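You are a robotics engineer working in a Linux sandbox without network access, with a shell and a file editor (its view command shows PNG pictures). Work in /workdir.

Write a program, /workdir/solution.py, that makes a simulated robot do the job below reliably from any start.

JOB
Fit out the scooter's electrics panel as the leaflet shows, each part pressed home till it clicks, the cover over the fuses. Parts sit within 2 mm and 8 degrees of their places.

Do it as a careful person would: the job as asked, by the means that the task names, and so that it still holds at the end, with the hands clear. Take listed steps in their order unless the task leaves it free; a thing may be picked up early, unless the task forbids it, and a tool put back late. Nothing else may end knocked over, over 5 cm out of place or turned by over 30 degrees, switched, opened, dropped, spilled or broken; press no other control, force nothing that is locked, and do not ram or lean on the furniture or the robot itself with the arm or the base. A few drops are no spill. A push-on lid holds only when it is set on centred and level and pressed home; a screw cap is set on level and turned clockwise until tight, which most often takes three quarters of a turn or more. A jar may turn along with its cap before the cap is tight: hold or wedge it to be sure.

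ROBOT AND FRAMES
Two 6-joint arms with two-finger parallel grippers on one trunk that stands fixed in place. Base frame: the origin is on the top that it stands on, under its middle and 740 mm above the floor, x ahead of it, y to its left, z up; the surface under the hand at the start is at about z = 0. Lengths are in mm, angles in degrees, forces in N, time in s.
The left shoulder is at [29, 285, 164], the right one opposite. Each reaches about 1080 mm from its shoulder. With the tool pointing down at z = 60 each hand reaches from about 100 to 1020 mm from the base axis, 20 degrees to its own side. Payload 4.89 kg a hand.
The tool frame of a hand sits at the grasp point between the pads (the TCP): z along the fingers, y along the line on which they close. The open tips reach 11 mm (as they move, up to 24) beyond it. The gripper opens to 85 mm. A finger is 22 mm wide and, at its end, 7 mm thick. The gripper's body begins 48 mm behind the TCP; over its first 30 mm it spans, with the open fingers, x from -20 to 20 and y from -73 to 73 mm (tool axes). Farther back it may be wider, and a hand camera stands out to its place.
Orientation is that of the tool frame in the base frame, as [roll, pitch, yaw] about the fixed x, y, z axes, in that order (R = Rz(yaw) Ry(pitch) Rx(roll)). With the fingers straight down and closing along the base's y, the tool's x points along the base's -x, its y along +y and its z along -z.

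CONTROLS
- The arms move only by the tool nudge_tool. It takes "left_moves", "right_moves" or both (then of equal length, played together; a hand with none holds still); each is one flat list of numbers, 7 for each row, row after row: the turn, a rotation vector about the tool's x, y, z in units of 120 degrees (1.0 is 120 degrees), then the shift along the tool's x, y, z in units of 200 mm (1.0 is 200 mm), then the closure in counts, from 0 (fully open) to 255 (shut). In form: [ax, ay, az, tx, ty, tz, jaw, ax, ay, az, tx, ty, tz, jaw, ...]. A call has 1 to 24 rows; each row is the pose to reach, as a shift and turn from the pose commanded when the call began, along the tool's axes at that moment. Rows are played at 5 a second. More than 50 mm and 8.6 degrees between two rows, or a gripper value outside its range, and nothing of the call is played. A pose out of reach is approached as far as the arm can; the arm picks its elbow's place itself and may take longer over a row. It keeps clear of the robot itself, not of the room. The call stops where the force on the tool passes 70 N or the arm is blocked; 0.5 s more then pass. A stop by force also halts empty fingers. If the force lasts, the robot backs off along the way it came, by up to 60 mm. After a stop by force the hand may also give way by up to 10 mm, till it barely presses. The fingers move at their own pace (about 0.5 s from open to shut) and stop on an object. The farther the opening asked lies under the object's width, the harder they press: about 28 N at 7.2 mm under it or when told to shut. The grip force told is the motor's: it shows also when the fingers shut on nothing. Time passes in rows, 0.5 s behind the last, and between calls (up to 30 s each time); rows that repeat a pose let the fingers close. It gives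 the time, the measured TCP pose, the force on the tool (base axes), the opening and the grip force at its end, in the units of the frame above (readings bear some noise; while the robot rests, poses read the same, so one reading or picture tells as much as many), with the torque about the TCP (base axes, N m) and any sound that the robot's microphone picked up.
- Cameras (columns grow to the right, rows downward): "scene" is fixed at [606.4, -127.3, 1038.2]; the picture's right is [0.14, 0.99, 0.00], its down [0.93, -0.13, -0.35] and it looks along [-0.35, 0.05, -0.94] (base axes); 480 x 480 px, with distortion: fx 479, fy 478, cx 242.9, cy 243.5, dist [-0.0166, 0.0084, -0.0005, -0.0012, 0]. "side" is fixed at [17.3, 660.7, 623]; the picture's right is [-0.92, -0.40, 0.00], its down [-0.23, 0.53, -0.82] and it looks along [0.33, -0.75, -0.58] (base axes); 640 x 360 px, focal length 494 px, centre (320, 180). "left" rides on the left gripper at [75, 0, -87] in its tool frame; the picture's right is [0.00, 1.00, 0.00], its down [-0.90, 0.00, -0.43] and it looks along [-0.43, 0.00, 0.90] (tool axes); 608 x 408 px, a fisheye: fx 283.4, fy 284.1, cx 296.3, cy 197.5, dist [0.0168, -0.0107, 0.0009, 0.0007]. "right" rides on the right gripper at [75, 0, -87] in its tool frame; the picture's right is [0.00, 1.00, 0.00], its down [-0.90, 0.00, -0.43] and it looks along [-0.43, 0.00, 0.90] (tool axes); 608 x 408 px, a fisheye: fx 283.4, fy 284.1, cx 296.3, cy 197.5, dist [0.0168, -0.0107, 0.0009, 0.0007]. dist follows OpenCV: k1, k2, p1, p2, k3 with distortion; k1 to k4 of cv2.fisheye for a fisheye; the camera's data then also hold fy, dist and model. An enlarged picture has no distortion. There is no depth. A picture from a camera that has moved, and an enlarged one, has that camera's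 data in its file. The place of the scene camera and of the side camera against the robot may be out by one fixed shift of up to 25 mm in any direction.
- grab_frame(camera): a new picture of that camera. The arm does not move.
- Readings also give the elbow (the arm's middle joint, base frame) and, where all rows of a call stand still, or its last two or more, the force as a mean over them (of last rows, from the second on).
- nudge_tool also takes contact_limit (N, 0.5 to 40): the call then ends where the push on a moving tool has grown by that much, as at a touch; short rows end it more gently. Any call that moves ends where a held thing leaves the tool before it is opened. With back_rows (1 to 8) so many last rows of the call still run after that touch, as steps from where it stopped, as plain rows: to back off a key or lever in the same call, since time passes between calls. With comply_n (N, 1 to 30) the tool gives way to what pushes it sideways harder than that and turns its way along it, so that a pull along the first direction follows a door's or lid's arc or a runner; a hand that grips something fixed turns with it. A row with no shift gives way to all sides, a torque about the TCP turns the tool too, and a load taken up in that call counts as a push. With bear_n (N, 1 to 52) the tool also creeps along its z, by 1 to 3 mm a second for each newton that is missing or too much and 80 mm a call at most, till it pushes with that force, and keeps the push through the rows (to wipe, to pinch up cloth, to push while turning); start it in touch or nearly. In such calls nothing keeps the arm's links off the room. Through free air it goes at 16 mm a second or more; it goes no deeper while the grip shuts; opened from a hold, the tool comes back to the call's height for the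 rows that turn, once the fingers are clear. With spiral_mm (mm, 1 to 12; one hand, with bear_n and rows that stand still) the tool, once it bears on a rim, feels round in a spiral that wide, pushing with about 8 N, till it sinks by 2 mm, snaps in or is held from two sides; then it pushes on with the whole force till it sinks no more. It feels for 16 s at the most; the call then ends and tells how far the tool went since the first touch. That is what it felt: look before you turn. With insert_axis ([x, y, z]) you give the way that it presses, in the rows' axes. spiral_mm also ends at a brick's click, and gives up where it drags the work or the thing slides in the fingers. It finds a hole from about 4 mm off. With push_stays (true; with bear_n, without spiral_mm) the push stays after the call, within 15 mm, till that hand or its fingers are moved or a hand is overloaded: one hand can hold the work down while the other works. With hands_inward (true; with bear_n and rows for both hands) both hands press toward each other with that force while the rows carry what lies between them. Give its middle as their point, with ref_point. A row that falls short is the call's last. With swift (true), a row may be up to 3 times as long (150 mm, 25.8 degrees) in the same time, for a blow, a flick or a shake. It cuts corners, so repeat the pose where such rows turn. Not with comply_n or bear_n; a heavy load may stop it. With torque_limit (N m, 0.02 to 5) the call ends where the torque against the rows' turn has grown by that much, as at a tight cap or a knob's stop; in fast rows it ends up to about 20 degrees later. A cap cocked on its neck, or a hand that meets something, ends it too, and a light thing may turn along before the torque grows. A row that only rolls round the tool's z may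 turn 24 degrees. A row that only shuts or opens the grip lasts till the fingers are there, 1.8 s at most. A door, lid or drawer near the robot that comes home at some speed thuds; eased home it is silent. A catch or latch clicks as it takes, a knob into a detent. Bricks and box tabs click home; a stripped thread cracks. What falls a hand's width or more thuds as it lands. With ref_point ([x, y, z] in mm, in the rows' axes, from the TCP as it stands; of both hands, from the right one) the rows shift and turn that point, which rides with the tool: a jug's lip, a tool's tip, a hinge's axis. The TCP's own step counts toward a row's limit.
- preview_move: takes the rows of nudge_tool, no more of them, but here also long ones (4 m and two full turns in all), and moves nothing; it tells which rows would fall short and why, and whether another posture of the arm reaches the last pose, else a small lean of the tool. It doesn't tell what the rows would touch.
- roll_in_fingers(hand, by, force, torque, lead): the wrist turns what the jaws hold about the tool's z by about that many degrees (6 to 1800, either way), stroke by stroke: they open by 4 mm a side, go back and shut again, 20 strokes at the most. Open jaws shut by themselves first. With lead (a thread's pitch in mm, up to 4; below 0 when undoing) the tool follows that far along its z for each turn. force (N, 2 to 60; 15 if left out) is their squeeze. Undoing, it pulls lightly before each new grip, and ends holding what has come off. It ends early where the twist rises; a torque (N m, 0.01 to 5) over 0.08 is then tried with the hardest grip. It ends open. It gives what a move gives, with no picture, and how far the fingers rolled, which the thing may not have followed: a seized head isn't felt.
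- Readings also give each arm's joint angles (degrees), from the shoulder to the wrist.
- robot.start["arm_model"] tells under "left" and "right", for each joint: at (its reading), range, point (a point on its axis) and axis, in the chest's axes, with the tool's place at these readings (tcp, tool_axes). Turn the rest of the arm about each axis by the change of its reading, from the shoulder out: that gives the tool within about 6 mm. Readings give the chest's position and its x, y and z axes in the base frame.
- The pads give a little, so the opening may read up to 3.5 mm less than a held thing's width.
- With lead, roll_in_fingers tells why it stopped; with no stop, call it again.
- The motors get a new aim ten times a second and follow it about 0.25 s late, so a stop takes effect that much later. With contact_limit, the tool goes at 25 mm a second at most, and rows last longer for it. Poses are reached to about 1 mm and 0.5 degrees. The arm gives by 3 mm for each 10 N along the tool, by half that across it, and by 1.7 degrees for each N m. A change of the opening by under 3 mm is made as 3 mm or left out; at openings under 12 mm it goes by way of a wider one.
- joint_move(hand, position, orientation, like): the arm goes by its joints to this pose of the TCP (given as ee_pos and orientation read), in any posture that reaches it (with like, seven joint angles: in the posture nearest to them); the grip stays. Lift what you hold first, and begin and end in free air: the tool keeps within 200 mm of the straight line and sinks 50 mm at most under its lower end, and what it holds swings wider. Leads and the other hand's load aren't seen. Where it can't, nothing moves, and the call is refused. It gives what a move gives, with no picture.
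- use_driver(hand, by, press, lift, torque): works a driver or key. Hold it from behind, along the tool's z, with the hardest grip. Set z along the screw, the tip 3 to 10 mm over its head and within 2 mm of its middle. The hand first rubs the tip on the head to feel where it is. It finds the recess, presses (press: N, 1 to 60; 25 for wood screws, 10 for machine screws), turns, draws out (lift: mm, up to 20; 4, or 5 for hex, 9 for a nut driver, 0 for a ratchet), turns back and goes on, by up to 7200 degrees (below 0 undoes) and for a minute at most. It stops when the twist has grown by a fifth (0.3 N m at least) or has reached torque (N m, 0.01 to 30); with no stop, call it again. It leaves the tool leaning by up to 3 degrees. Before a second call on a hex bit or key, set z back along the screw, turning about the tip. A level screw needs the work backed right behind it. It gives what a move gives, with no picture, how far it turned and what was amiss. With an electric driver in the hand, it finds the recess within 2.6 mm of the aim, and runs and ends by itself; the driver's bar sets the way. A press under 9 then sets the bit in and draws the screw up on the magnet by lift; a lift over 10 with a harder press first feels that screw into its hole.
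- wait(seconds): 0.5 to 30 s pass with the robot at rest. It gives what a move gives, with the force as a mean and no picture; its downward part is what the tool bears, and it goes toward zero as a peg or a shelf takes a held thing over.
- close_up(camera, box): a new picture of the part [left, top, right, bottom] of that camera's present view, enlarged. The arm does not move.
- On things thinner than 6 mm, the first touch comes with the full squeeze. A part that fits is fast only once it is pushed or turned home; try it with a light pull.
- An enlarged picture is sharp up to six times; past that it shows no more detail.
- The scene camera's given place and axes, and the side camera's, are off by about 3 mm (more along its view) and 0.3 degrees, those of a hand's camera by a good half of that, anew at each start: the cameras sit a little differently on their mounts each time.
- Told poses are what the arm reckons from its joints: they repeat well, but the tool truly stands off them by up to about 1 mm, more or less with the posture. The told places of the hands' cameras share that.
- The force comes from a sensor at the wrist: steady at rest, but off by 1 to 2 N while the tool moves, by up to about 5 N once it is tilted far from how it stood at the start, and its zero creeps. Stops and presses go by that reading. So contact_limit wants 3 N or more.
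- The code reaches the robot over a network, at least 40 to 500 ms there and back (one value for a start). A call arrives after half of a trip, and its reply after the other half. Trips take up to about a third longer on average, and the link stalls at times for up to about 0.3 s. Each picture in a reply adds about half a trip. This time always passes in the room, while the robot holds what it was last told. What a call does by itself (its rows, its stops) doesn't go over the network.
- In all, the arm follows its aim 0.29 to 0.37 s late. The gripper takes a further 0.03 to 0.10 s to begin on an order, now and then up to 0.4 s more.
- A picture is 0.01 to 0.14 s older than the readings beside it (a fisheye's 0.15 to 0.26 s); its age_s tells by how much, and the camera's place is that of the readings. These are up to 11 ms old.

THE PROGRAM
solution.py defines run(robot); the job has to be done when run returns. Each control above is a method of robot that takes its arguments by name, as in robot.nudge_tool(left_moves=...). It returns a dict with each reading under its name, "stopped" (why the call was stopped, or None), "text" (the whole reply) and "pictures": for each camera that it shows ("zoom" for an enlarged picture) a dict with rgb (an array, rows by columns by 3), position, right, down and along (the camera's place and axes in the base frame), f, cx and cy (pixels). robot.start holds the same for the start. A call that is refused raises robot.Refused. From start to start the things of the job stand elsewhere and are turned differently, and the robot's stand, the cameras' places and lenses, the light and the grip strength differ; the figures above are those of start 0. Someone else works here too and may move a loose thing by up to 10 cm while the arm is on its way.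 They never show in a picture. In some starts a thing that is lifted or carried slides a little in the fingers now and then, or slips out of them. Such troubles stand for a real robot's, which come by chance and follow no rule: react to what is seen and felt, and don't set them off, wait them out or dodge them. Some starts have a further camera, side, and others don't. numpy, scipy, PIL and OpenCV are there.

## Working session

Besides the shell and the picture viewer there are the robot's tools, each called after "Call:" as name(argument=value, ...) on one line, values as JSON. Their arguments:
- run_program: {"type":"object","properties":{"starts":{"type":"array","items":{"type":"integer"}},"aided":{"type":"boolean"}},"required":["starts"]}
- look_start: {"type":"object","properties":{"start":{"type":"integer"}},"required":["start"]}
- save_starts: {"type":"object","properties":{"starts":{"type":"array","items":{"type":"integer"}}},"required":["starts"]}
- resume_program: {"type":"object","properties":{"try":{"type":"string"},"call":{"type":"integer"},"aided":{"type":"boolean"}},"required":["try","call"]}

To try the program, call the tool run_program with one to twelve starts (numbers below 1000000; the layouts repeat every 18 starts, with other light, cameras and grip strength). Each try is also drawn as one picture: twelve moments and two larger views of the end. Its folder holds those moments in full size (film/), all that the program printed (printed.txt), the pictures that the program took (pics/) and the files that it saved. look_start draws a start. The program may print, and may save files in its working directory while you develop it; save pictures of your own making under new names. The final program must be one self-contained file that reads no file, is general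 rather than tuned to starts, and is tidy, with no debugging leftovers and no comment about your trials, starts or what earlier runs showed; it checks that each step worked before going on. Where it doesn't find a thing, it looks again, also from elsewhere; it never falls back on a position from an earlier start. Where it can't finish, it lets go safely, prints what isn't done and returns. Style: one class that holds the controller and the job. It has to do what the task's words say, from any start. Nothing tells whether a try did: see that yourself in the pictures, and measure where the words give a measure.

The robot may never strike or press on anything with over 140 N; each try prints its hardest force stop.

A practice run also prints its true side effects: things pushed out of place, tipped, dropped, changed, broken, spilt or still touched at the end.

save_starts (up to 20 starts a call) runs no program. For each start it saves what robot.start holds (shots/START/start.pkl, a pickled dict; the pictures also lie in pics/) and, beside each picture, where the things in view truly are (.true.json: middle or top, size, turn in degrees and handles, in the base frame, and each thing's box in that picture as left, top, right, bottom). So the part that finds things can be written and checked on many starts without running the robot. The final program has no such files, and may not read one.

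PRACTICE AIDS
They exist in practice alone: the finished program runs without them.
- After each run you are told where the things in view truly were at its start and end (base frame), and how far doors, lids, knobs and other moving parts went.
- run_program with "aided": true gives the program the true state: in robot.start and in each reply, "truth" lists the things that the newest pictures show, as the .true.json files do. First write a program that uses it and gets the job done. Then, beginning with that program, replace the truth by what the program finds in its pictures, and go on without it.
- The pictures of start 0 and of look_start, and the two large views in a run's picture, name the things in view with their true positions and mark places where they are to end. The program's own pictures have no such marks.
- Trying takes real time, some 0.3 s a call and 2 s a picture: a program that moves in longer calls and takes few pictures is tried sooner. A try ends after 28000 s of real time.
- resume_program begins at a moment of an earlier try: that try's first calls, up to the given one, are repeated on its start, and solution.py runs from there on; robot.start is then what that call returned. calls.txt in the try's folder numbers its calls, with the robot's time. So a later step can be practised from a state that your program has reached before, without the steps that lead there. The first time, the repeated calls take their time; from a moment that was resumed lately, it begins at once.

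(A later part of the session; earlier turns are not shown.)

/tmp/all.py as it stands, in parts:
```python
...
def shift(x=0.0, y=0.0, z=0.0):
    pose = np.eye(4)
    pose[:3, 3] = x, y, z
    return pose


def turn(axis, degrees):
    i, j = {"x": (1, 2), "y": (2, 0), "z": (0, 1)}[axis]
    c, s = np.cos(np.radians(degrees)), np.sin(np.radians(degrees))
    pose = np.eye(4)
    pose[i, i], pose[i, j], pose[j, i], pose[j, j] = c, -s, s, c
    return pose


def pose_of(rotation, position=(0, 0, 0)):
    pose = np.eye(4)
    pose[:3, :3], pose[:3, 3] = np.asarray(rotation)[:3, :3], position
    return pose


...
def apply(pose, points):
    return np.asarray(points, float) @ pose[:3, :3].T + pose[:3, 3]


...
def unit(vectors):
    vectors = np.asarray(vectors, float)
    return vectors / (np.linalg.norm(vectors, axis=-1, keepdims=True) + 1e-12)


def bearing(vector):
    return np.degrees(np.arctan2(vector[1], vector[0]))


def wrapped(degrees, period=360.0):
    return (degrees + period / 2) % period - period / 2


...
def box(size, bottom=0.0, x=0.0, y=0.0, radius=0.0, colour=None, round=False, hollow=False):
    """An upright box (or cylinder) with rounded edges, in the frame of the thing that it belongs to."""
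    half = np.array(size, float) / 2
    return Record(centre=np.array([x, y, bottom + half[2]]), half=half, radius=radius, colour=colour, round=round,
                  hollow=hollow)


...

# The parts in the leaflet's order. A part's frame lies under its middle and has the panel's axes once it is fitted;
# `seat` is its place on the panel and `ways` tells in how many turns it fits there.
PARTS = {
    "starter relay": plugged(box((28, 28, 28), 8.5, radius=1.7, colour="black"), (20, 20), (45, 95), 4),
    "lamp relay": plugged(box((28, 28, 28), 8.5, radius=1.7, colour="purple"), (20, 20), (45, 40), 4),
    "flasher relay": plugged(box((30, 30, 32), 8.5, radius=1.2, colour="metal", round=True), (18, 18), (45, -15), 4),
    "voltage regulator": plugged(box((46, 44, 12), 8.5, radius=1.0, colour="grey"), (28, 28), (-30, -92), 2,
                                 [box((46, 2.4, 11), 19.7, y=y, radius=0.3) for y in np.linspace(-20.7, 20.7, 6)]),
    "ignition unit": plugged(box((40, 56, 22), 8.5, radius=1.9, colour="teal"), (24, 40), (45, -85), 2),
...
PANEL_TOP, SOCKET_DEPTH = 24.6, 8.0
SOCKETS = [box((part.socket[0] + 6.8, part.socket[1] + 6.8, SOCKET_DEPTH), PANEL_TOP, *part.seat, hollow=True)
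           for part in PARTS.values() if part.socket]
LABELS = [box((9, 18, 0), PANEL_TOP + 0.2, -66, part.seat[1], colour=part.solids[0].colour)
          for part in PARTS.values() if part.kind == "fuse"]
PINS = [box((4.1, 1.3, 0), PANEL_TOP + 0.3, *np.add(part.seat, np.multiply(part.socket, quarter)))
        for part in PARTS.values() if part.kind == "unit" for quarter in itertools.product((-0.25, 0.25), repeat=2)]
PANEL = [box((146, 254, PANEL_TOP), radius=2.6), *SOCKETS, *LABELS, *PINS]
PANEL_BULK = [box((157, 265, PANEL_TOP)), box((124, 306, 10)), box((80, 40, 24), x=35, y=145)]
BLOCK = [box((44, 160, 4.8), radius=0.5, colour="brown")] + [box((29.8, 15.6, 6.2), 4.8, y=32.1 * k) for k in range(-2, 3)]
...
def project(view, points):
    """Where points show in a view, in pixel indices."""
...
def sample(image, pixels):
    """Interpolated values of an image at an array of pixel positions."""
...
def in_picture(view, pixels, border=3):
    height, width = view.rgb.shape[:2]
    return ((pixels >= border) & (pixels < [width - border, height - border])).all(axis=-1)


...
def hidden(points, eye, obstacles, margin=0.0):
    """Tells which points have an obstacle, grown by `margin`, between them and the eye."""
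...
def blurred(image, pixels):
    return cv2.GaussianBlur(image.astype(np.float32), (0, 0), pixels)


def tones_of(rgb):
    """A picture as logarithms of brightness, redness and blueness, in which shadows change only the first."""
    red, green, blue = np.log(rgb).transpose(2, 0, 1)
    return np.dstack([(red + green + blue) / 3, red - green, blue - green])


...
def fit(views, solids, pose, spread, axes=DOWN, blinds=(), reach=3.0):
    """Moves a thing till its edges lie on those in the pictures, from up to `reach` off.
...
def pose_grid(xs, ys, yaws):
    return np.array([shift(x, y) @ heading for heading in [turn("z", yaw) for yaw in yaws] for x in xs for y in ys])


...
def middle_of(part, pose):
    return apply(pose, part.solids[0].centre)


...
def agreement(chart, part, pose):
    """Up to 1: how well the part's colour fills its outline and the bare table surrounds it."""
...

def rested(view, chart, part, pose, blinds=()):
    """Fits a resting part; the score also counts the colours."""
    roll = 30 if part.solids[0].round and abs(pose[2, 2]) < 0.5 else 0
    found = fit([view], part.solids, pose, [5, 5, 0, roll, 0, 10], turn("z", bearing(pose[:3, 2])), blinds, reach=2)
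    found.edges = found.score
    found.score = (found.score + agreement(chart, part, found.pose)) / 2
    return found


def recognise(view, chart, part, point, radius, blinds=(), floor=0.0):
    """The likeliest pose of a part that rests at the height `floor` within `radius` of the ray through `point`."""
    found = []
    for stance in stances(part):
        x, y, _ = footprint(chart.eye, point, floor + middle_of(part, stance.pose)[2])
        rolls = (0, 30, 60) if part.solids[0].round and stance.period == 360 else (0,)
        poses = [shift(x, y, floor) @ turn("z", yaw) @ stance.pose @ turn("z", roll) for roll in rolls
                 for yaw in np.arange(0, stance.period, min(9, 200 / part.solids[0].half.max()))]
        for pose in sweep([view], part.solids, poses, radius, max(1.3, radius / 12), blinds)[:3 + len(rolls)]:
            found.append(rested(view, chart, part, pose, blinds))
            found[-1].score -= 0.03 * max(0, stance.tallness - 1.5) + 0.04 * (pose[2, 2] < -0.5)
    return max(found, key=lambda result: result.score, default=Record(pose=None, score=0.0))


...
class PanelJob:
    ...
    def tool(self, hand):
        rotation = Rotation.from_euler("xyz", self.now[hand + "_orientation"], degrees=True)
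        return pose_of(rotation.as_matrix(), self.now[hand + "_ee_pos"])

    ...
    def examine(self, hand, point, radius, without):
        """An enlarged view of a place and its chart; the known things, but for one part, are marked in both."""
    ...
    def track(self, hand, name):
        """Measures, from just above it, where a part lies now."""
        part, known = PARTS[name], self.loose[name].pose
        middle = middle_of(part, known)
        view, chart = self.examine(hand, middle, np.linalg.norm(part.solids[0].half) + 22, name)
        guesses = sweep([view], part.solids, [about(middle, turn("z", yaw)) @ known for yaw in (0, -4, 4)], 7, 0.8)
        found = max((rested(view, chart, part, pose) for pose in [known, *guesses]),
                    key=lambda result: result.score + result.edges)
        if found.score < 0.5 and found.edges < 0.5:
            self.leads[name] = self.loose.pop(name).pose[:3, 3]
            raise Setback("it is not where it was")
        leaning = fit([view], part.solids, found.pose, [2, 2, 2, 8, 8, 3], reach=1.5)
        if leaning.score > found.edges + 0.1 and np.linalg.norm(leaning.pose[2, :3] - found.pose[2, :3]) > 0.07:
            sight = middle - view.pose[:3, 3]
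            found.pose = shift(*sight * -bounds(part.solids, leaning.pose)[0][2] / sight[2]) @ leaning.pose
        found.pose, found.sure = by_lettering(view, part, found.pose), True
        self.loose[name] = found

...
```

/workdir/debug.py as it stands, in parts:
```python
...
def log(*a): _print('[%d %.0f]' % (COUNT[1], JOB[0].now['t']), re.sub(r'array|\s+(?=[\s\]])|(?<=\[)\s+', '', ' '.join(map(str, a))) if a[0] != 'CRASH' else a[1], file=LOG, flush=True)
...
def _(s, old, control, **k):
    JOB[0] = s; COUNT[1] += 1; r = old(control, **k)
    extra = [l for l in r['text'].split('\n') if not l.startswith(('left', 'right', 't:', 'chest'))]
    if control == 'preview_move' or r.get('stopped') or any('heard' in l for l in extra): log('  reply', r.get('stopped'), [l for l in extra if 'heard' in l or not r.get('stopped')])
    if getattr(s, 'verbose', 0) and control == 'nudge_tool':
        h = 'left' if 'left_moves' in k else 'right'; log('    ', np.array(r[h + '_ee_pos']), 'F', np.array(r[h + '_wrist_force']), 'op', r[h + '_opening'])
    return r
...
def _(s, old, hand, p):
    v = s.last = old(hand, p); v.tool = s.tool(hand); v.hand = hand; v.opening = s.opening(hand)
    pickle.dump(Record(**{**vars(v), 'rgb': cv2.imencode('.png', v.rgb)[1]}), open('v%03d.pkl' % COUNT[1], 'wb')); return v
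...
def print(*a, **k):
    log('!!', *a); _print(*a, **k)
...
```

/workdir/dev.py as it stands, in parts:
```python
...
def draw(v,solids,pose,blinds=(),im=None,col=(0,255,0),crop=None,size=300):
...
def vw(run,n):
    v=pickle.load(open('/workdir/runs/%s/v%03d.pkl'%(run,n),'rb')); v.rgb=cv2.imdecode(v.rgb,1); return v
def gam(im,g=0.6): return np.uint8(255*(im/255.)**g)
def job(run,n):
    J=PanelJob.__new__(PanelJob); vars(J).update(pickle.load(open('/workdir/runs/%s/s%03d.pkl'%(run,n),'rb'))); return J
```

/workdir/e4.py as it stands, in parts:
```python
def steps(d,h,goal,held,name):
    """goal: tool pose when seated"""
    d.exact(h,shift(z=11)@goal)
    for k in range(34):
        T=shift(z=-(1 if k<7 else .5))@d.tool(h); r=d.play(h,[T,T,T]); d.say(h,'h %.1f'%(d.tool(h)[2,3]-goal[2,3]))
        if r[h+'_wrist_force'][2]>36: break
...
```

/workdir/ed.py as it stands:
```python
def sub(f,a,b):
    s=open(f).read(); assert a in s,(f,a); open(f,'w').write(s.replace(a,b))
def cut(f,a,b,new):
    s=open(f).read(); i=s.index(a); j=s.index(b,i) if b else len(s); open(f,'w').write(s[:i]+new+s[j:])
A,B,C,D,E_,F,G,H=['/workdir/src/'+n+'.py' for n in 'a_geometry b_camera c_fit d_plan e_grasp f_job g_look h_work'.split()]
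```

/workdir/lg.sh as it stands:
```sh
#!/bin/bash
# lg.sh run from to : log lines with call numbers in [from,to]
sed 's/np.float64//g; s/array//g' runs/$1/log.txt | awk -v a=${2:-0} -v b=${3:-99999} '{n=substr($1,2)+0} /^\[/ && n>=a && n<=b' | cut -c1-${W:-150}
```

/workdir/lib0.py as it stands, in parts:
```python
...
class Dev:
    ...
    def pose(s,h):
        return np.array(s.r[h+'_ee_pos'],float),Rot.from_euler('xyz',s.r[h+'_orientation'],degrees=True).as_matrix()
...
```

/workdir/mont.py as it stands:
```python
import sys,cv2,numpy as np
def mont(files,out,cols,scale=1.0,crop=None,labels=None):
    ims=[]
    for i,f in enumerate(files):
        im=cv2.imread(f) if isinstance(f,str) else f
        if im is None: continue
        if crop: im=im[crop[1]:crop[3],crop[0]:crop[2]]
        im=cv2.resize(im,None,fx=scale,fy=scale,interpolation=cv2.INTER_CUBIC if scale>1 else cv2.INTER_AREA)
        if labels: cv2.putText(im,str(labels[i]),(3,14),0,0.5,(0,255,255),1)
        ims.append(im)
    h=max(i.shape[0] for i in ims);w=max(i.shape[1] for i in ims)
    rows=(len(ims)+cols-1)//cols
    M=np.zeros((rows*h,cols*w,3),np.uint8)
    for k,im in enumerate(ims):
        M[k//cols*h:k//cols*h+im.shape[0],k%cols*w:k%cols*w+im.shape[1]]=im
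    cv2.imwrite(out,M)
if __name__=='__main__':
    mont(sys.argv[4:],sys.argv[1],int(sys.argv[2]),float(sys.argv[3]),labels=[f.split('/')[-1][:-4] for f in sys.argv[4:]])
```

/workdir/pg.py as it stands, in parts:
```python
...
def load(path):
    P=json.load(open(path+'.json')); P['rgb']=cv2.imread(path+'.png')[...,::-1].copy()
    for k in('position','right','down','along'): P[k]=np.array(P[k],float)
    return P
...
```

```bash
cd /workdir; export OMP_NUM_THREADS=1; grep -n "PRESSED.*False" runs/01[568]*/log.txt | awk -F: '{print $1}' | uniq -c; W=130 ./lg.sh 016_start122 95 150 | grep -v identify | head -70
```

```text
     12 runs/015_start100/log.txt
     12 runs/015_start103/log.txt
      5 runs/016_start111/log.txt
      1 runs/016_start115/log.txt
      3 runs/016_start119/log.txt
      3 runs/016_start122/log.txt
      5 runs/018_start126/log.txt
     13 runs/018_start127/log.txt
      1 runs/018_start128/log.txt
     14 runs/018_start132/log.txt
      1 runs/018_start136/log.txt
      1 runs/018_start142/log.txt
[96 178] press to [418.71 70.91 58.07] F [-1.7 1.1 0.]
[97 180]  [418.6 70.4 63.9] F [-3.5 -0.4 1.4] op 28.0
[98 181]  [418.7 70.2 61.2] F [-3.6 1.8 8.1] op 28.0
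[99 183]  [418.6 70.5 59.4] F [-2.1 0.7 13.9] op 28.0
[100 184]  reply None ['heard: snap']
[100 184]  [418.5 70.4 56.1] F [-1.4 -0.6 11.3] op 28.0
[101 186]  [418.5 70.4 56.1] F [-2.3 0.4 4.5] op 28.0
[101 186] PRESSED lamp relay True
[104 190] SEAT lamp relay True score 0.82 share 1.00 off [-0.87 -0.02 -1.76]
[106 192] inspected flasher relay [1.66 0.06]
[106 192] PLAN flasher relay ('left', 'relay', 'tilt', 0, 'camera', 'low', 'w', 40.5, 'slack', 13, 3.9) 4.2s
[108 201] track [246.53 75.47 14.98] moved [0.07 1.33] score 0.77 edges 0.82 up [0.01 1. 0.]
[112 208] shut 40.5 30.1 F [-0.4 0.8 1.]
[114 209] hold [0.13 0.01 0.11] [0.05 0.44 0.01] score 0.83 share 0.69 tilt 0 camera top
[117 220] hold [0.38 -0.6 0.37] [0.02 0.25 -0.] score 0.73 share 0.70 tilt 0 camera top
[119 225]  reply stopped in row 12 (left hand): the force on the tool changed by as much as was asked; the commanded pose now lies
[121 228] laid flasher relay [200. 124.5 15.]
[123 229] inspected flasher relay [2.47 8.66]
[123 229] PLAN flasher relay ('left', 'direct', 'tilt', 45, 'camera', 'top', 'w', 30.0, 'slack', 13, 0.8) 0.7s
[125 236] track [197.93 124.57 15.01] moved [0.59 0.54] score 0.86 edges 0.74 up [0.16 0.99 -0.]
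[131 246] shut 29.5 29.7 F [-0.4 0.3 2.]
[133 247] hold [-0.32 -0.36 -0.08] [-0.15 0.81 -0.16] score 0.72 share 0.67 tilt 45 camera top
[136 255] hold [-0.57 -0.2 -0.16] [0.37 0.47 0.34] score 0.58 share 0.66 tilt 46 camera low
[137 255] panel off [1.16 1.98 -0.05] 0.07
[140 260] press to [403.6 4.78 58.34] F [-0.6 0.7 1.1]
[141 262]  [403.8 4.7 65.8] F [-1.7 1. 8.5] op 29.5
[142 263]  [403.7 4.1 65.3] F [-4.2 1.1 18.9] op 29.5
[143 265]  [403.6 4.3 65.5] F [0.6 -1.3 7.1] op 29.5
[143 265] PRESSED flasher relay False
[146 267] hold [-0.57 -0.36 -0.35] [-0.38 -0.6 -0.47] score 0.80 share 0.67 tilt 46 camera low
[147 267] panel off [1.17 1.92 -0.06] 0.09
[150 272] press to [404. 4.61 57.81] F [-0.3 0.3 1.5]
```

```bash
cd /workdir; export OMP_NUM_THREADS=1; cat > ins.py <<'EOF'
from dev import *
import re,os
def vec(s): return np.array(s.split(),float)
def inserts(pat='runs/01[568]_start*'):
    for d in sorted(glob.glob(pat)):
        run=d[5:]; S=sorted(int(f[-7:-4]) for f in glob.glob(d+'/s???.pkl')); T=[]; hv=None; cur=None
        for l in open(d+'/log.txt'):
            n=re.match(r'\[(\d+) ',l)
            if not n: continue
            n=int(n.group(1))
            if ' shut ' in l or '!!' in l or ' laid ' in l: T=[]
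            if re.match(r'\[\d+ \d+\] hold ',l): hv=n
            m=re.search(r'press to \[(.*?)\] F \[(.*?)\]',l)
            if m: cur=Record(hold=hv,goal=vec(m.group(1)),free=vec(m.group(2)),steps=[]); T.append(cur)
            m=re.match(r'\[\d+ \d+\]  \[(.*?)\] F \[(.*?)\]',l)
            if m and cur: cur.steps.append((vec(m.group(1)),vec(m.group(2))-cur.free))
            m=re.search(r'PRESSED (.*) (True|False)',l)
            if m:
                cur=None
                if m.group(2)=='True':
                    st=max(s for s in S if s<T[0].hold); J=job(run,st); v=vw(run,T[0].hold)
                    p,f=T[-1].steps[-2]; across=unit(v.tool[:3,1]*[1,1,0]); sight=unit(middle_of(PARTS[m.group(1)],v.tool@J.hold.pose)-v.pose[:3,3])
                    along=np.cross([0,0,1],across); along*=np.sign(along@sight)
                    yield Record(run=run,name=m.group(1),J=J,v=v,n=T[0].hold,tries=T,along=along,across=across,sight=sight,off=p-T[0].goal,force=f)
                    T=[]
if __name__=='__main__':
    A=[]
    for r in inserts():
        row=(r.off@r.along,r.off@r.across,r.force@r.along,r.force@r.across)
        if len(r.tries)>1 or abs(row[0])>1.0: print(r.run,r.n,r.name,len(r.tries),'sight h %.2f'%(r.sight@r.along),'off along %.1f across %.1f F %.1f %.1f'%row, [round((t.goal-r.tries[0].goal)@r.along,1) for t in r.tries[1:]])
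        else: A.append(row)
    print(len(A),np.percentile(A,(2,20,50,80,98),axis=0))
EOF
python ins.py | sed 's/np.float64//g'
```

```text
015_start100 271 green fuse 3 sight h 0.91 off along 0.3 across 0.0 F 0.0 -1.2 [(-1.4), (1.0)]
015_start100 324 yellow fuse 9 sight h 0.99 off along 1.4 across 0.0 F 1.8 -1.2 [(-1.4), (1.5), (0.0), (0.0), (-2.8), (2.7), (-1.5), (1.3)]
015_start100 526 red fuse 3 sight h 0.91 off along 0.8 across -0.0 F 5.3 0.0 [(-1.3), (1.1)]
015_start101 47 starter relay 1 sight h 0.99 off along -1.2 across 0.1 F -0.8 -2.1 []
015_start101 90 lamp relay 1 sight h 0.99 off along -1.3 across -0.2 F -0.1 0.4 []
015_start101 169 flasher relay 1 sight h 0.91 off along -1.2 across -0.4 F -0.9 -1.9 []
015_start101 353 green fuse 1 sight h 0.91 off along 2.2 across 0.2 F 6.4 -0.7 []
015_start102 50 starter relay 1 sight h 0.99 off along -2.2 across -0.2 F -1.3 0.2 []
015_start102 76 lamp relay 1 sight h 0.98 off along -2.1 across 0.1 F -0.5 -1.6 []
015_start102 254 yellow fuse 1 sight h 0.98 off along 1.0 across -0.1 F 0.9 -2.9 []
015_start103 94 lamp relay 1 sight h 0.99 off along -1.1 across 0.3 F -0.4 0.5 []
015_start103 282 flasher relay 1 sight h 0.99 off along -1.7 across -0.0 F -1.4 -1.1 []
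015_start103 360 diode pack 2 sight h 1.00 off along -2.2 across 0.0 F 3.1 1.5 [(-2.5)]
015_start103 476 blue fuse 3 sight h 0.90 off along -0.2 across -0.8 F -2.3 0.5 [(-1.8), (0.8)]
015_start104 187 lamp relay 1 sight h 0.99 off along -2.4 across -0.1 F 1.5 -0.6 []
015_start107 48 starter relay 1 sight h 0.99 off along -1.1 across -0.0 F -0.1 -0.9 []
015_start107 185 diode pack 1 sight h 0.91 off along -1.3 across 0.1 F 1.5 -0.9 []
015_start107 376 fuse cover 1 sight h 0.88 off along -1.4 across 0.4 F 0.9 3.9 []
016_start111 69 starter relay 1 sight h 0.99 off along -1.3 across 0.0 F 2.5 0.7 []
016_start111 111 lamp relay 2 sight h 0.99 off along -4.7 across 0.1 F -0.3 1.2 [(-1.8)]
016_start111 168 flasher relay 4 sight h 0.98 off along -1.8 across -3.3 F 1.6 -0.4 [(-0.0), (-1.0), (-2.2)]
016_start113 114 lamp relay 1 sight h 0.99 off along -1.7 across 0.1 F -0.3 1.1 []
016_start115 49 starter relay 1 sight h 0.99 off along -1.9 across -0.1 F -0.0 -1.8 []
016_start115 228 diode pack 2 sight h 0.91 off along -2.6 across -0.5 F -0.3 -1.1 [(-1.2)]
016_start116 64 starter relay 1 sight h 0.99 off along -1.5 across -0.5 F -0.4 -1.5 []
016_start119 92 lamp relay 1 sight h 0.99 off along -1.7 across 0.1 F -0.6 1.2 []
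016_start119 138 flasher relay 4 sight h 0.99 off along -1.2 across -0.1 F 1.6 -1.5 [(-0.1), (0.0), (-1.4)]
016_start122 136 flasher relay 4 sight h 0.99 off along -1.6 across 0.9 F 1.8 -0.3 [(-0.1), (0.1), (-1.0)]
016_start122 348 blue fuse 1 sight h 0.91 off along -1.0 across -0.2 F 1.5 -0.5 []
016_start123 47 starter relay 1 sight h 0.93 off along -1.2 across -0.1 F 0.6 -0.7 []
016_start123 181 diode pack 1 sight h 1.00 off along -1.1 across 0.1 F 0.3 -0.3 []
018_start126 270 diode pack 1 sight h 0.91 off along -1.3 across -0.4 F -1.0 0.5 []
018_start128 81 lamp relay 1 sight h 0.99 off along -1.3 across -0.0 F -0.5 -0.7 []
018_start128 108 flasher relay 1 sight h 0.93 off along -1.1 across 0.1 F 0.7 -1.0 []
018_start128 136 voltage regulator 2 sight h 0.57 off along -2.6 across -0.7 F -3.0 -1.7 [(-1.3)]
018_start128 197 diode pack 1 sight h 1.00 off along -1.7 across -0.2 F -0.1 -0.8 []
018_start130 219 diode pack 1 sight h 0.92 off along -1.2 across -0.3 F 0.9 0.5 []
018_start132 47 starter relay 2 sight h 0.99 off along -3.9 across 0.0 F 0.2 0.4 [(-2.0)]
018_start132 447 diode pack 1 sight h 1.00 off along -1.3 across 0.4 F 1.6 -3.0 []
018_start136 205 diode pack 2 sight h 1.00 off along -1.8 across -0.3 F 4.1 -0.3 [(-1.8)]
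018_start138 76 lamp relay 1 sight h 0.98 off along -1.2 across 0.0 F -0.2 1.2 []
018_start142 57 starter relay 1 sight h 1.00 off along -1.2 across -0.3 F -0.7 -1.4 []
018_start142 83 lamp relay 1 sight h 0.99 off along -1.7 across 0.1 F 0.5 -0.7 []
018_start142 109 flasher relay 2 sight h 0.99 off along -2.6 across -0.1 F -0.5 3.0 [(-0.1)]
164 [[-0.89 -0.59 -2.7  -4.19]
 [-0.6  -0.25 -1.3  -1.7 ]
 [-0.05 -0.06 -0.2  -0.35]
 [ 0.52  0.2   1.8   1.  ]
 [ 0.84  0.46  4.8   3.5 ]]
```

```bash
cd /workdir; export OMP_NUM_THREADS=1; cat > t28.py <<'EOF'
from ins import *
out=[]; k=int(sys.argv[1])
for i,r in enumerate(inserts()):
    if i%2!=k: continue
    part=PARTS[r.name]; v=r.v; pose=v.tool@r.J.hold.pose; m=middle_of(part,pose); across=v.tool[:3,1]
    aside=unit(np.cross(across,m-v.pose[:3,3])); axes=pose_of(np.array([aside,across,np.cross(aside,across)]).T)
    solids=part.solids
    def best(dp,ds):
        R=[(fit([v],solids,shift(*d*r.sight+s*aside)@pose,[2,1,dp,0.3,1.5,0.3],axes),s) for d in ds for s in (0,-4,4)]
        f=max(R,key=lambda x:x[0].score-0.1*bool(x[1]))[0]; return apply(f.pose,[0,0,3]),f.score
    p0,s0=best(0.25,(0,)); row=[r.off@r.along,r.sight@r.along,s0]
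    for dp,ds in ((1,(0,)),(3,(0,)),(3,(0,3))):
        p,s=best(dp,ds); row+=[-(p-p0)@r.along,s]
    out.append((r.run,r.n,r.name,len(r.tries),*row))
pickle.dump(out,open('/tmp/D%d.pkl'%k,'wb'))
EOF
(python t28.py 0 & python t28.py 1; wait); cat > t29.py <<'EOF'
from dev import *
D=pickle.load(open('/tmp/D0.pkl','rb'))+pickle.load(open('/tmp/D1.pkl','rb'))
for n in list(PARTS)[:6]+['fuse','fuse cover']:
    A=np.array([d[4:] for d in D if (d[2]==n or n=='fuse' and d[2].endswith(' fuse'))]); 
    for low in (1,0):
        B=A[(A[:,1]>0.8)==low]
        if len(B)>2: print(n[:8],'low' if low else 'top',len(B),'truth %.1f±%.1f'%(B[:,0].mean(),B[:,0].std()),' | '.join('pred %.1f±%.1f res %.1f±%.1f c%.2f'%(B[:,c].mean(),B[:,c].std(),(B[:,0]-B[:,c]).mean(),(B[:,0]-B[:,c]).std(),np.corrcoef(B[:,0],B[:,c])[0,1]) for c in (3,5,7)))
for d in sorted(D):
    if d[3]>1: print(d[:4],np.round(d[4:],2))
EOF
python t29.py
```

```text
starter  low 15 truth -1.3±0.9 pred -0.5±0.3 res -0.8±0.7 c0.72 | pred -1.1±1.2 res -0.2±0.6 c0.88 | pred -1.3±1.1 res -0.0±0.6 c0.85
starter  top 7 truth 0.3±0.3 pred -0.1±0.2 res 0.4±0.3 c0.12 | pred -0.6±1.2 res 0.9±1.2 c0.05 | pred -0.6±1.2 res 0.9±1.3 c0.06
lamp rel low 16 truth -1.4±1.0 pred -0.4±0.3 res -1.0±1.0 c0.26 | pred -1.1±0.8 res -0.3±0.9 c0.47 | pred -1.3±0.9 res -0.2±0.7 c0.75
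lamp rel top 6 truth 0.1±0.1 pred 0.0±0.1 res 0.1±0.1 c0.64 | pred 0.1±0.1 res 0.0±0.1 c0.59 | pred 0.1±0.1 res 0.0±0.1 c0.62
flasher  low 13 truth -1.2±0.6 pred -0.7±0.4 res -0.5±0.5 c0.46 | pred -1.1±0.5 res -0.1±0.4 c0.68 | pred -1.2±0.5 res -0.0±0.5 c0.66
flasher  top 8 truth 0.2±0.2 pred 0.0±0.1 res 0.2±0.1 c0.72 | pred 0.1±0.1 res 0.2±0.1 c0.74 | pred 0.1±0.1 res 0.2±0.1 c0.71
voltage  top 19 truth 0.4±0.7 pred -0.2±0.2 res 0.7±0.6 c0.89 | pred -0.4±0.8 res 0.8±0.2 c0.97 | pred -0.4±0.8 res 0.8±0.2 c0.97
ignition top 20 truth 0.3±0.3 pred -0.3±0.2 res 0.6±0.2 c0.66 | pred -0.4±0.3 res 0.7±0.2 c0.76 | pred -0.4±0.3 res 0.8±0.2 c0.70
diode pa low 19 truth -0.9±0.8 pred -0.5±0.2 res -0.4±0.7 c0.47 | pred -1.1±0.5 res 0.2±0.7 c0.43 | pred -1.2±0.6 res 0.2±0.7 c0.46
fuse low 68 truth -0.2±0.6 pred 0.0±0.1 res -0.2±0.6 c0.13 | pred 0.2±0.5 res -0.4±0.7 c0.12 | pred 0.0±0.6 res -0.2±0.8 c0.20
fuse top 3 truth 0.1±0.2 pred -0.0±0.0 res 0.1±0.1 c0.99 | pred -0.1±0.1 res 0.2±0.1 c0.92 | pred -0.1±0.1 res 0.2±0.1 c0.92
fuse cov top 9 truth -0.1±0.3 pred -0.0±0.0 res -0.1±0.3 c-0.07 | pred -0.0±0.1 res -0.0±0.3 c0.03 | pred -0.1±0.1 res -0.0±0.3 c-0.10
('015_start100', 271, 'green fuse', 3) [0.34 0.91 0.87 0.17 0.87 0.61 0.87 0.61 0.87]
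('015_start100', 324, 'yellow fuse', 9) [ 1.45  0.99  0.9  -0.01  0.9  -0.06  0.89 -0.06  0.89]
('015_start100', 526, 'red fuse', 3) [ 0.75  0.91  0.93 -0.22  0.94 -0.93  0.93 -0.93  0.93]
('015_start103', 360, 'diode pack', 2) [-2.16  1.    0.86 -0.2   0.87 -0.43  0.87 -0.43  0.87]
('015_start103', 476, 'blue fuse', 3) [-0.21  0.9   0.93  0.14  0.93  0.44  0.93  0.44  0.93]
('016_start111', 111, 'lamp relay', 2) [-4.68  0.99  0.63 -0.51  0.66 -1.81  0.69 -3.5   0.77]
('016_start111', 168, 'flasher relay', 4) [-1.8   0.98  0.75 -0.    0.77 -0.89  0.8  -0.89  0.8 ]
('016_start115', 228, 'diode pack', 2) [-2.61  0.91  0.72 -0.98  0.79 -2.39  0.94 -2.65  0.94]
('016_start119', 138, 'flasher relay', 4) [-1.22  0.99  0.72 -0.61  0.74 -1.98  0.78 -2.11  0.79]
('016_start122', 136, 'flasher relay', 4) [-1.56  0.99  0.71 -1.45  0.89 -2.01  0.88 -2.01  0.88]
('018_start128', 136, 'voltage regulator', 2) [-2.62  0.57  0.6  -1.05  0.63 -3.91  0.78 -3.91  0.78]
('018_start132', 47, 'starter relay', 2) [-3.94  0.99  0.7  -1.14  0.78 -4.64  0.9  -4.64  0.9 ]
('018_start136', 205, 'diode pack', 2) [-1.83  1.    0.82 -0.71  0.88 -1.5   0.92 -1.5   0.92]
('018_start142', 109, 'flasher relay', 2) [-2.62  0.99  0.72 -1.29  0.84 -2.14  0.88 -2.14  0.88]
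```

```bash
cd /workdir; export OMP_NUM_THREADS=1; cat > t30.py <<'EOF'
from dev import *
import re,collections
R=collections.defaultdict(list)
def chroma(v,table,P):
    px=project(v,P); ok=in_picture(v,px)&~hidden(P,v.pose[:3,3],v.blinds,3)
    if ok.sum()<3: return None
    t=np.median(sample(tones_of(blurred(v.rgb,1.0)+4),px[ok]),axis=0)-table
    return t[0],bearing(t[1:]),np.hypot(*t[1:])
for dd in sorted(glob.glob('runs/01[5678]*')):
    run=dd[5:]; S=sorted(int(f[-7:-4]) for f in glob.glob(dd+'/s???.pkl'))
    if not S: continue
    J=job(run,S[0])
    for f in sorted(glob.glob(dd+'/v0[0-3]?.pkl')):
        v=vw(run,int(f[-7:-4]))
        if v.fisheye is None or int(f[-7:-4])>S[0]: continue
        T=J.table_tones[v.hand]; eye=v.pose[:3,3]
        def add(k,P):
            if unit(P.mean(axis=0)-eye)[2]<-0.75:
                c=chroma(v,T,P)
                if c: R[k].append(c)
        for y in (-143,146): add('plate',apply(J.panel,[(x,y,10) for x in range(-35,0,4)]))
        add('block top',apply(J.block,[(x,y,4.8) for x in (-19,19) for y in range(-70,70,10)]))
        add('holder',apply(J.block,[(x,32.1*k+y,10) for x in (-8,0,8) for y in (-5,5) for k in range(-2,3)]))
        add('panel',apply(J.panel,[(x,y,24.6) for x in (-5,0) for y in range(-100,100,10)]))
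        for n,r in J.loose.items():
            m=middle_of(PARTS[n],r.pose); add(n,m+np.random.default_rng(0).uniform(-1.5,1.5,(8,3)))
for k,v in R.items():
    v=np.array(v); v[:,1]=np.median(v[:,1])+wrapped(v[:,1]-np.median(v[:,1])); q=(0,10,50,90,100)
    print('%-10s'%k[:10],len(v),'light',np.percentile(v[:,0],q).round(1),'hue',np.percentile(v[:,1],q).round(),'sat',np.percentile(v[:,2],q).round(2))
EOF
python t30.py
```

```text
plate      233 light [-0.8 -0.6 -0.3 -0.   0.1] hue [129. 131. 133. 134. 136.] sat [0.34 0.39 0.41 0.45 0.48]
starter re 84 light [-1.1 -1.  -0.6 -0.3 -0.1] hue [ 88. 103. 113. 120. 125.] sat [0.11 0.14 0.19 0.21 0.22]
fuse cover 70 light [-0.9 -0.3  0.1  0.3  0.4] hue [ 87. 107. 112. 116. 119.] sat [0.13 0.17 0.18 0.2  0.23]
lamp relay 82 light [-0.5 -0.4 -0.1  0.1  0.4] hue [66. 67. 71. 75. 78.] sat [0.59 0.61 0.75 0.87 0.92]
panel      125 light [-0.5 -0.4 -0.2  0.1  0.3] hue [109. 112. 115. 120. 121.] sat [0.22 0.23 0.24 0.25 0.26]
voltage re 88 light [-0.9 -0.7 -0.3 -0.1  0.1] hue [ 89. 107. 115. 121. 128.] sat [0.08 0.11 0.14 0.16 0.18]
ignition u 90 light [-0.8 -0.3  0.1  0.5  0.6] hue [139. 142. 150. 166. 169.] sat [0.27 0.28 0.36 0.84 0.98]
green fuse 82 light [-0.6 -0.6 -0.2  0.   0.2] hue [-160. -157. -155. -152. -150.] sat [0.71 0.8  0.97 1.08 1.13]
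red fuse   83 light [-0.8 -0.7 -0.4  0.1  0.2] hue [-1.  1.  6. 12. 17.] sat [0.63 0.74 0.97 1.15 1.2 ]
diode pack 80 light [0.2 0.3 0.4 0.6 0.8] hue [102. 105. 111. 119. 121.] sat [0.13 0.13 0.15 0.16 0.18]
block top  120 light [-0.5 -0.3 -0.   0.1  0.2] hue [-45. -43. -29. -10.  -0.] sat [0.05 0.08 0.13 0.22 0.27]
holder     120 light [-0.5 -0.3  0.1  0.2  0.3] hue [-47. -43. -35. -15. -10.] sat [0.07 0.1  0.17 0.3  0.35]
blue fuse  99 light [-0.7 -0.5 -0.2  0.2  0.3] hue [105. 119. 123. 125. 127.] sat [0.53 0.8  0.97 1.03 1.09]
flasher re 80 light [-0.1  0.1  0.4  0.8  0.8] hue [ 96. 100. 110. 118. 121.] sat [0.11 0.13 0.17 0.22 0.24]
yellow fus 100 light [-0.4 -0.3 -0.   0.3  0.4] hue [-97. -88. -86. -85. -84.] sat [0.6  0.73 1.11 1.36 1.49]
orange fus 88 light [-0.6 -0.4 -0.1  0.2  0.3] hue [-64. -63. -60. -53. -41.] sat [0.36 0.57 0.81 0.99 1.04]
```

```bash
cd /workdir; cat > t31.py <<'EOF'
import glob,re,collections,numpy as np
R=collections.defaultdict(list); T=collections.defaultdict(list); low=[]
for d in sorted(glob.glob('runs/01[5678]_*')):
    last=None
    for l in open(d+'/log.txt'):
        m=re.search(r"^\[(\d+).*identify True .*?\('([\w ]+)', ([\d.]+)\)",l)
        if m: last=m
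        if 'inspected' in l and last:
            R[last.group(2)].append(float(last.group(3)))
            if float(last.group(3))<0.68: low.append((d[5:],last.group(1),last.group(2),last.group(3)))
        m=re.search(r"PLAN (\w+ \w+)",l)
        if m: n=m.group(1)
        m=re.search(r"^\[(\d+).*track .* score (\S+) edges (\S+)",l)
        if m: T[n].append((float(m.group(2)),float(m.group(3))))
        if 'track FAILED' in l: print('FAILED',d[5:],l.split()[0],n)
for k in T: print(k,len(R[k]),np.percentile(R[k] or [0],(0,5,20,50)).round(2),'track',np.percentile(T[k],(0,5,20,50),axis=0).round(2).T.tolist())
print(low)
EOF
python t31.py
```

```text
FAILED 015_start100 [37 starter relay
FAILED 016_start115 [164 ignition unit
FAILED 016_start117 [39 starter relay
FAILED 016_start122 [239 diode pack
FAILED 018_start128 [38 starter relay
FAILED 018_start132 [235 voltage regulator
FAILED 018_start132 [242 voltage regulator
FAILED 018_start132 [253 voltage regulator
FAILED 018_start132 [260 voltage regulator
FAILED 018_start132 [271 voltage regulator
FAILED 018_start132 [286 voltage regulator
FAILED 018_start132 [297 voltage regulator
FAILED 018_start136 [286 blue fuse
FAILED 018_start142 [39 starter relay
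starter relay 31 [0.7  0.8  0.85 0.87] track [[0.44, 0.49, 0.62, 0.77], [0.6, 0.62, 0.66, 0.71]]
lamp relay 41 [0.64 0.66 0.74 0.87] track [[0.7, 0.73, 0.77, 0.81], [0.61, 0.64, 0.7, 0.75]]
flasher relay 33 [0.62 0.67 0.76 0.83] track [[0.12, 0.14, 0.31, 0.64], [0.47, 0.51, 0.59, 0.69]]
voltage regulator 30 [0.5  0.5  0.59 0.67] track [[0.38, 0.48, 0.59, 0.81], [0.42, 0.5, 0.64, 0.71]]
ignition unit 23 [0.58 0.63 0.68 0.75] track [[0.5, 0.52, 0.7, 0.76], [0.47, 0.47, 0.53, 0.64]]
diode pack 38 [0.72 0.79 0.84 0.91] track [[0.46, 0.54, 0.73, 0.85], [0.71, 0.73, 0.76, 0.83]]
green fuse 2 [0.83 0.83 0.85 0.88] track [[0.74, 0.92, 0.93, 0.96], [0.85, 0.86, 0.89, 0.92]]
yellow fuse 2 [0.94 0.94 0.95 0.96] track [[0.81, 0.89, 0.91, 0.94], [0.77, 0.84, 0.88, 0.89]]
blue fuse 0 [0. 0. 0. 0.] track [[0.89, 0.92, 0.94, 0.96], [0.84, 0.86, 0.9, 0.92]]
red fuse 1 [0.77 0.77 0.77 0.77] track [[0.83, 0.87, 0.94, 0.95], [0.83, 0.87, 0.89, 0.91]]
orange fuse 2 [0.93 0.93 0.94 0.95] track [[0.52, 0.74, 0.88, 0.93], [0.8, 0.84, 0.86, 0.9]]
fuse cover 10 [0.92 0.92 0.94 1.01] track [[0.8, 0.84, 0.92, 0.98], [0.63, 0.64, 0.66, 0.76]]
[('015_start100', '125', 'voltage regulator', '0.63'), ('015_start101', '123', 'flasher relay', '0.67'), ('015_start101', '139', 'flasher relay', '0.62'), ('015_start101', '157', 'flasher relay', '0.66'), ('015_start103', '321', 'ignition unit', '0.63'), ('015_start104', '76', 'lamp relay', '0.65'), ('015_start104', '97', 'lamp relay', '0.66'), ('015_start104', '136', 'lamp relay', '0.64'), ('016_start113', '152', 'voltage regulator', '0.66'), ('016_start117', '137', 'flasher relay', '0.67'), ('016_start119', '181', 'voltage regulator', '0.5'), ('016_start119', '208', 'ignition unit', '0.63'), ('016_start123', '141', 'ignition unit', '0.67'), ('018_start127', '130',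 'voltage regulator', '0.61'), ('018_start127', '307', 'ignition unit', '0.66'), ('018_start128', '123', 'voltage regulator', '0.64'), ('018_start132', '141', 'voltage regulator', '0.6'), ('018_start132', '232', 'voltage regulator', '0.54'), ('018_start132', '240', 'voltage regulator', '0.65'), ('018_start132', '249', 'voltage regulator', '0.6'), ('018_start132', '258', 'voltage regulator', '0.57'), ('018_start132', '267', 'voltage regulator', '0.51'), ('018_start132', '282', 'voltage regulator', '0.61'), ('018_start132', '293', 'voltage regulator', '0.57'), ('018_start132', '310', 'voltage regulator', '0.5'), ('018_start132', '406', 'ignition unit', '0.58'), ('018_start136', '114', 'voltage regulator', '0.6')]
```

```bash
cd /workdir; export OMP_NUM_THREADS=1; ls runs/018_start127/d1[2-4]* runs/018_start132/d1[4-5]* runs/016_start119/d18* runs/018_start136/d11*; W=170 ./lg.sh 018_start127 128 142;  W=170 ./lg.sh 018_start132 139 153
```

```text
runs/016_start119/d181_id_voltage_regulator.jpg
runs/016_start119/d183_at_voltage_regulator.jpg
runs/018_start127/d128_seat_flasher_relay.jpg
runs/018_start127/d130_id_voltage_regulator.jpg
runs/018_start127/d132_at_voltage_regulator.jpg
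runs/018_start127/d140_hold_voltage_regulator.jpg
runs/018_start127/d142_hold_voltage_regulator.jpg
runs/018_start127/d143_panel_voltage_regulator.jpg
runs/018_start132/d141_id_voltage_regulator.jpg
runs/018_start132/d143_at_voltage_regulator.jpg
runs/018_start132/d151_hold_voltage_regulator.jpg
runs/018_start132/d153_hold_voltage_regulator.jpg
runs/018_start132/d154_panel_voltage_regulator.jpg
runs/018_start136/d112_seat_flasher_relay.jpg
runs/018_start136/d114_id_voltage_regulator.jpg
runs/018_start136/d117_at_voltage_regulator.jpg
[128 242] SEAT flasher relay True score 0.78 share 1.00 off [-1.2 -0.58 -0.55]
[130 246] identify True [486. -130.] 33 [('voltage regulator', 0.61), ('diode pack', 0.25)] (([489.8, -124.8, -0.]), 1.0, 1.0)
[130 246] inspected voltage regulator [6.47 0.06]
[130 246] PLAN voltage regulator ('right', 'direct', 'tilt', 0, 'camera', 'top', 'w', 46.0, 'slack', 13, 0.0) 0.6s
[132 254] track [490.39 -124.4 -0.] moved [0.71 0.07] score 0.66 edges 0.63 up [-0. 0. 1.]
[138 264] shut 45.9 42.7 F [-0.5 -0.3 0.6]
[140 266] hold [-0.51 0.01 -0.04] [-0.06 -0.03 0.] score 0.66 share 0.85 tilt 0 camera top
[142 269] hold [-0.13 -0.5 0.2] [-0.07 0.27 -0.05] score 0.64 share 0.81 tilt 0 camera low
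[141 280] identify True [440. -42.] 33 [('voltage regulator', 0.6), ('diode pack', 0.4)] (([432.5, -38. , -0.]), 1.0, 1.0)
[141 280] inspected voltage regulator [8.69 0.02]
[141 280] PLAN voltage regulator ('right', 'direct', 'tilt', 0, 'camera', 'top', 'w', 46.0, 'slack', 13, 0.0) 0.7s
[143 286] track [432.22 -37.99 -0.] moved [0.28 0.07] score 0.72 edges 0.49 up [-0. 0. 1.]
[149 296] shut 46.1 32.1 F [0.1 -0.1 0.6]
[151 298] hold [0.13 0.25 0.19] [-0.15 0.35 0.16] score 0.57 share 0.84 tilt 0 camera low
[153 304] hold [0.01 -0.25 -0.] [-0.03 0.6 0.03] score 0.65 share 0.84 tilt 1 camera low
```

```bash
cd /workdir; python mont.py /tmp/m.png 3 0.8 runs/018_start127/d130* runs/018_start127/d132* runs/018_start132/d141* runs/018_start132/d143* runs/016_start119/d181* runs/018_start136/d114*; python -c "
import cv2; print(cv2.imread('/tmp/m.png').shape)"
```

```text
(972, 1458, 3)
```

View /tmp/m.png

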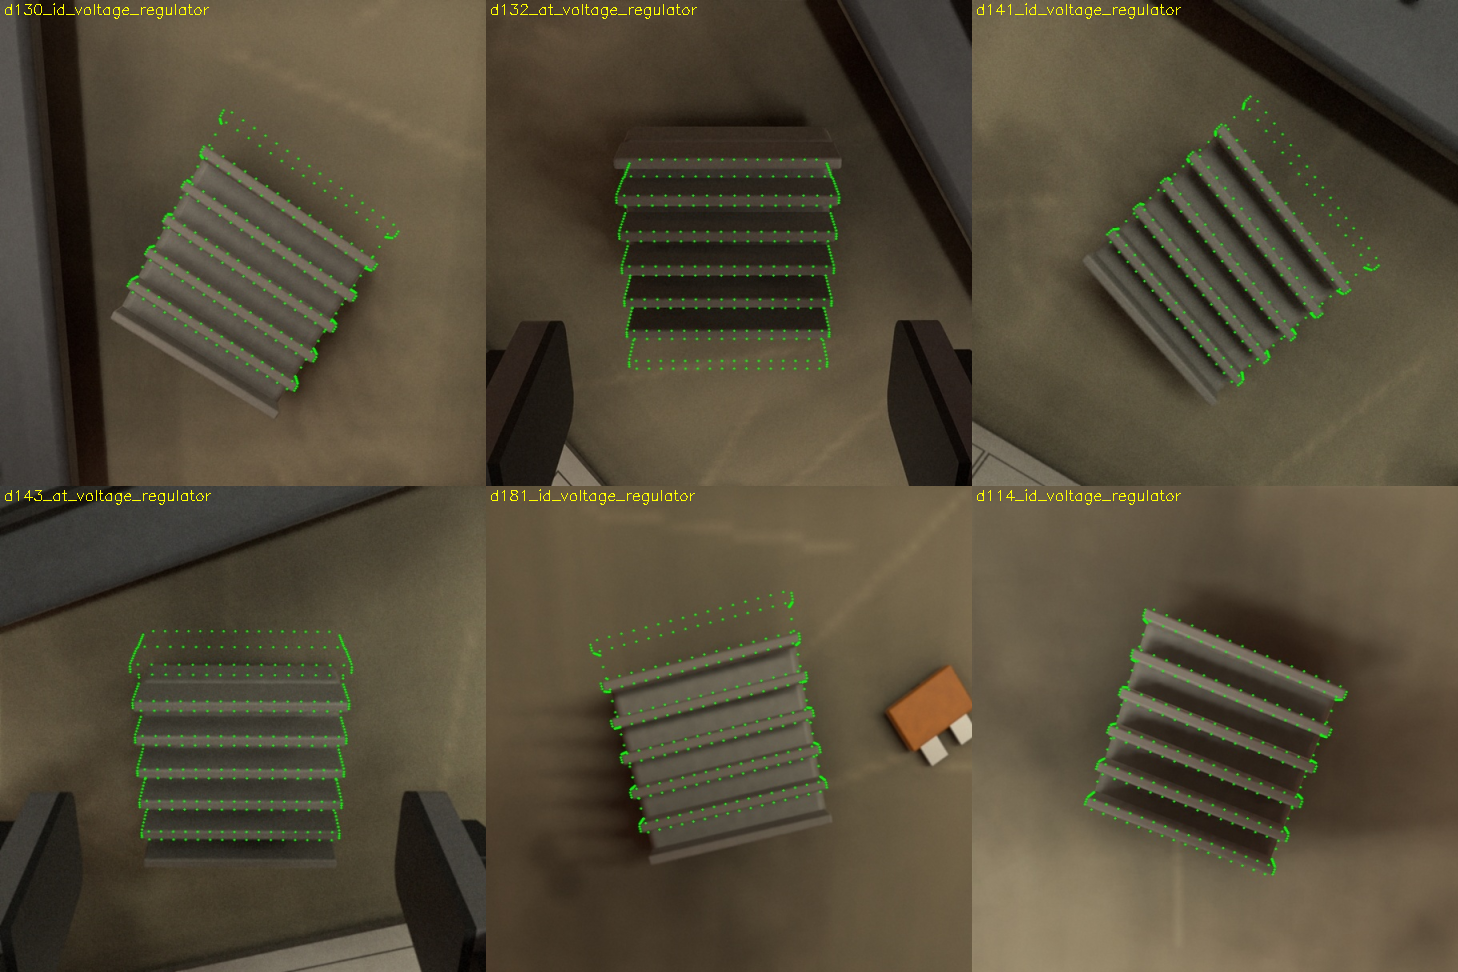

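```bash
cd /workdir; export OMP_NUM_THREADS=1; cat > e32.py <<'EOF'
from ed import *
sub(A,'''PANEL = [box((146, 254, PANEL_TOP), radius=2.6), *SOCKETS, *LABELS, *PINS]
PANEL_BULK = [box((157, 265, PANEL_TOP)), box((124, 306, 10)), box((80, 40, 24), x=35, y=145)]''',
'''PANEL = [box((153, 255, PANEL_TOP), x=2.5, radius=2.6), *SOCKETS, *LABELS, *PINS]
PANEL_BULK = [box((153, 255, PANEL_TOP - 10), 10, x=2.5), box((120, 307, 10), x=1), box((80, 42, 24), x=37, y=148)]''')
sub(A,'''                                 [box((46, 2.4, 11), 19.7, y=y, radius=0.3) for y in np.linspace(-20.7, 20.7, 6)]),''',
'''                                 [box((46, 2.4, 11), 19.7, y=FIN_PITCH * (k - 2.5), radius=0.3) for k in range(6)]),''')
sub(A,'''# The parts in the leaflet's order.''','''FIN_PITCH = 8.28
# The parts in the leaflet's order.''')
cut(D,'def rested(','def recognise(','''def lookalikes(part, pose):
    """A pose, and for a part with fins those that are one fin off."""
    finned = len(part.solids) > 3 and abs(pose[2, 1]) < 0.5
    return [pose @ shift(y=FIN_PITCH * fins) for fins in ((0, -1, 1) if finned else (0,))]


def rested(view, chart, part, pose):
    """Fits a resting part; the score also counts the colours."""
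    roll = 30 if part.solids[0].round and abs(pose[2, 2]) < 0.5 else 0
    found = [fit([view], part.solids, start, [5, 5, 0, roll, 0, 10], turn("z", bearing(pose[:3, 2])), reach=2)
             for start in lookalikes(part, pose)]
    for result in found:
        result.edges, result.score = result.score, (result.score + agreement(chart, part, result.pose)) / 2
    ALIAS.append([(r.edges, r.score) for r in found])
    return max(found, key=lambda result: result.score)


''')
sub(D,'def recognise(view, chart, part, point, radius, blinds=(), floor=0.0):','def recognise(view, chart, part, point, radius):')
sub(D,'"""The likeliest pose of a part that rests at the height `floor` within `radius` of the ray through `point`."""','"""The likeliest pose of a part that rests on the table within `radius` of the ray through `point`."""')
sub(D,'floor + middle_of(part, stance.pose)[2]','middle_of(part, stance.pose)[2]')
sub(D,'shift(x, y, floor)','shift(x, y)')
sub(D,'max(1.3, radius / 12), blinds)','max(1.3, radius / 12))')
sub(D,'rested(view, chart, part, pose, blinds)','rested(view, chart, part, pose)')
EOF
python e32.py; cat > t32.py <<'EOF'
from dev import *
import re
ALIAS=[]; k=int(sys.argv[1]); name='voltage regulator'; part=PARTS[name]; ims=[]
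for i,d in enumerate(sorted(glob.glob('runs/01[568]*'))):
    if i%2!=k: continue
    run=d[5:]; S=sorted(int(f[-7:-4]) for f in glob.glob(d+'/s???.pkl')); out=[]
    F=[f for f in sorted(glob.glob(d+'/d*_voltage*.jpg')) if re.search(r'_(id|at)_',f) and int(f.split('/d')[1][:3])>S[0]]
    F=[f for f in F if '_id_' in f and F[F.index(f)+1:F.index(f)+2] and '_at_' in F[F.index(f)+1] or '_at_' in f][:2]
    for f in F:
        n=int(f.split('/d')[1][:3]); J=job(run,max(s for s in S if s<n)); v=vw(run,n)
        if name not in J.loose: continue
        J.zoom=lambda *a: v; J.bulk=lambda h: []; P=J.loose[name].pose; m=middle_of(part,P)
        v,ch=J.examine(v.hand,m,55,name); ALIAS.clear()
        r=recognise(v,ch,part,m,17) if '_id_' in f else rested(v,ch,part,P)
        rested(v,ch,part,r.pose); a=np.array(ALIAS[-1]); out.append('%s e%.2f(%+.2f) s%.2f(%+.2f)'%(f.split('_')[-3],a[0,0],a[0,0]-a[1:,0].max(),a[0,1],a[0,1]-a[1:,1].max()))
        cv2.imwrite('/tmp/reg_%s_%03d.png'%(run[9:],n),gam(draw(v,part.solids,r.pose,crop=42,size=190),0.7))
    print(run,' | '.join(out),flush=True)
EOF
rm -f /tmp/reg_*; (python t32.py 0 > /tmp/o0 & python t32.py 1 > /tmp/o1; wait); cat /tmp/o0 /tmp/o1 | sort -n
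```

```text
Traceback (most recent call last):
  File "/workdir/t32.py", line 14, in <module>
    r=recognise(v,ch,part,m,17) if '_id_' in f else rested(v,ch,part,P)
      ~~~~~~~~~^^^^^^^^^^^^^^^^
  File "/tmp/all.py", line 798, in recognise
    found.append(rested(view, chart, part, pose))
                 ~~~~~~^^^^^^^^^^^^^^^^^^^^^^^^^
  File "/tmp/all.py", line 785, in rested
    ALIAS.append([(r.edges, r.score) for r in found])
    ^^^^^
NameError: name 'ALIAS' is not defined
Traceback (most recent call last):
  File "/workdir/t32.py", line 14, in <module>
    r=recognise(v,ch,part,m,17) if '_id_' in f else rested(v,ch,part,P)
      ~~~~~~~~~^^^^^^^^^^^^^^^^
  File "/tmp/all.py", line 798, in recognise
    found.append(rested(view, chart, part, pose))
                 ~~~~~~^^^^^^^^^^^^^^^^^^^^^^^^^
  File "/tmp/all.py", line 785, in rested
    ALIAS.append([(r.edges, r.score) for r in found])
    ^^^^^
NameError: name 'ALIAS' is not defined
```

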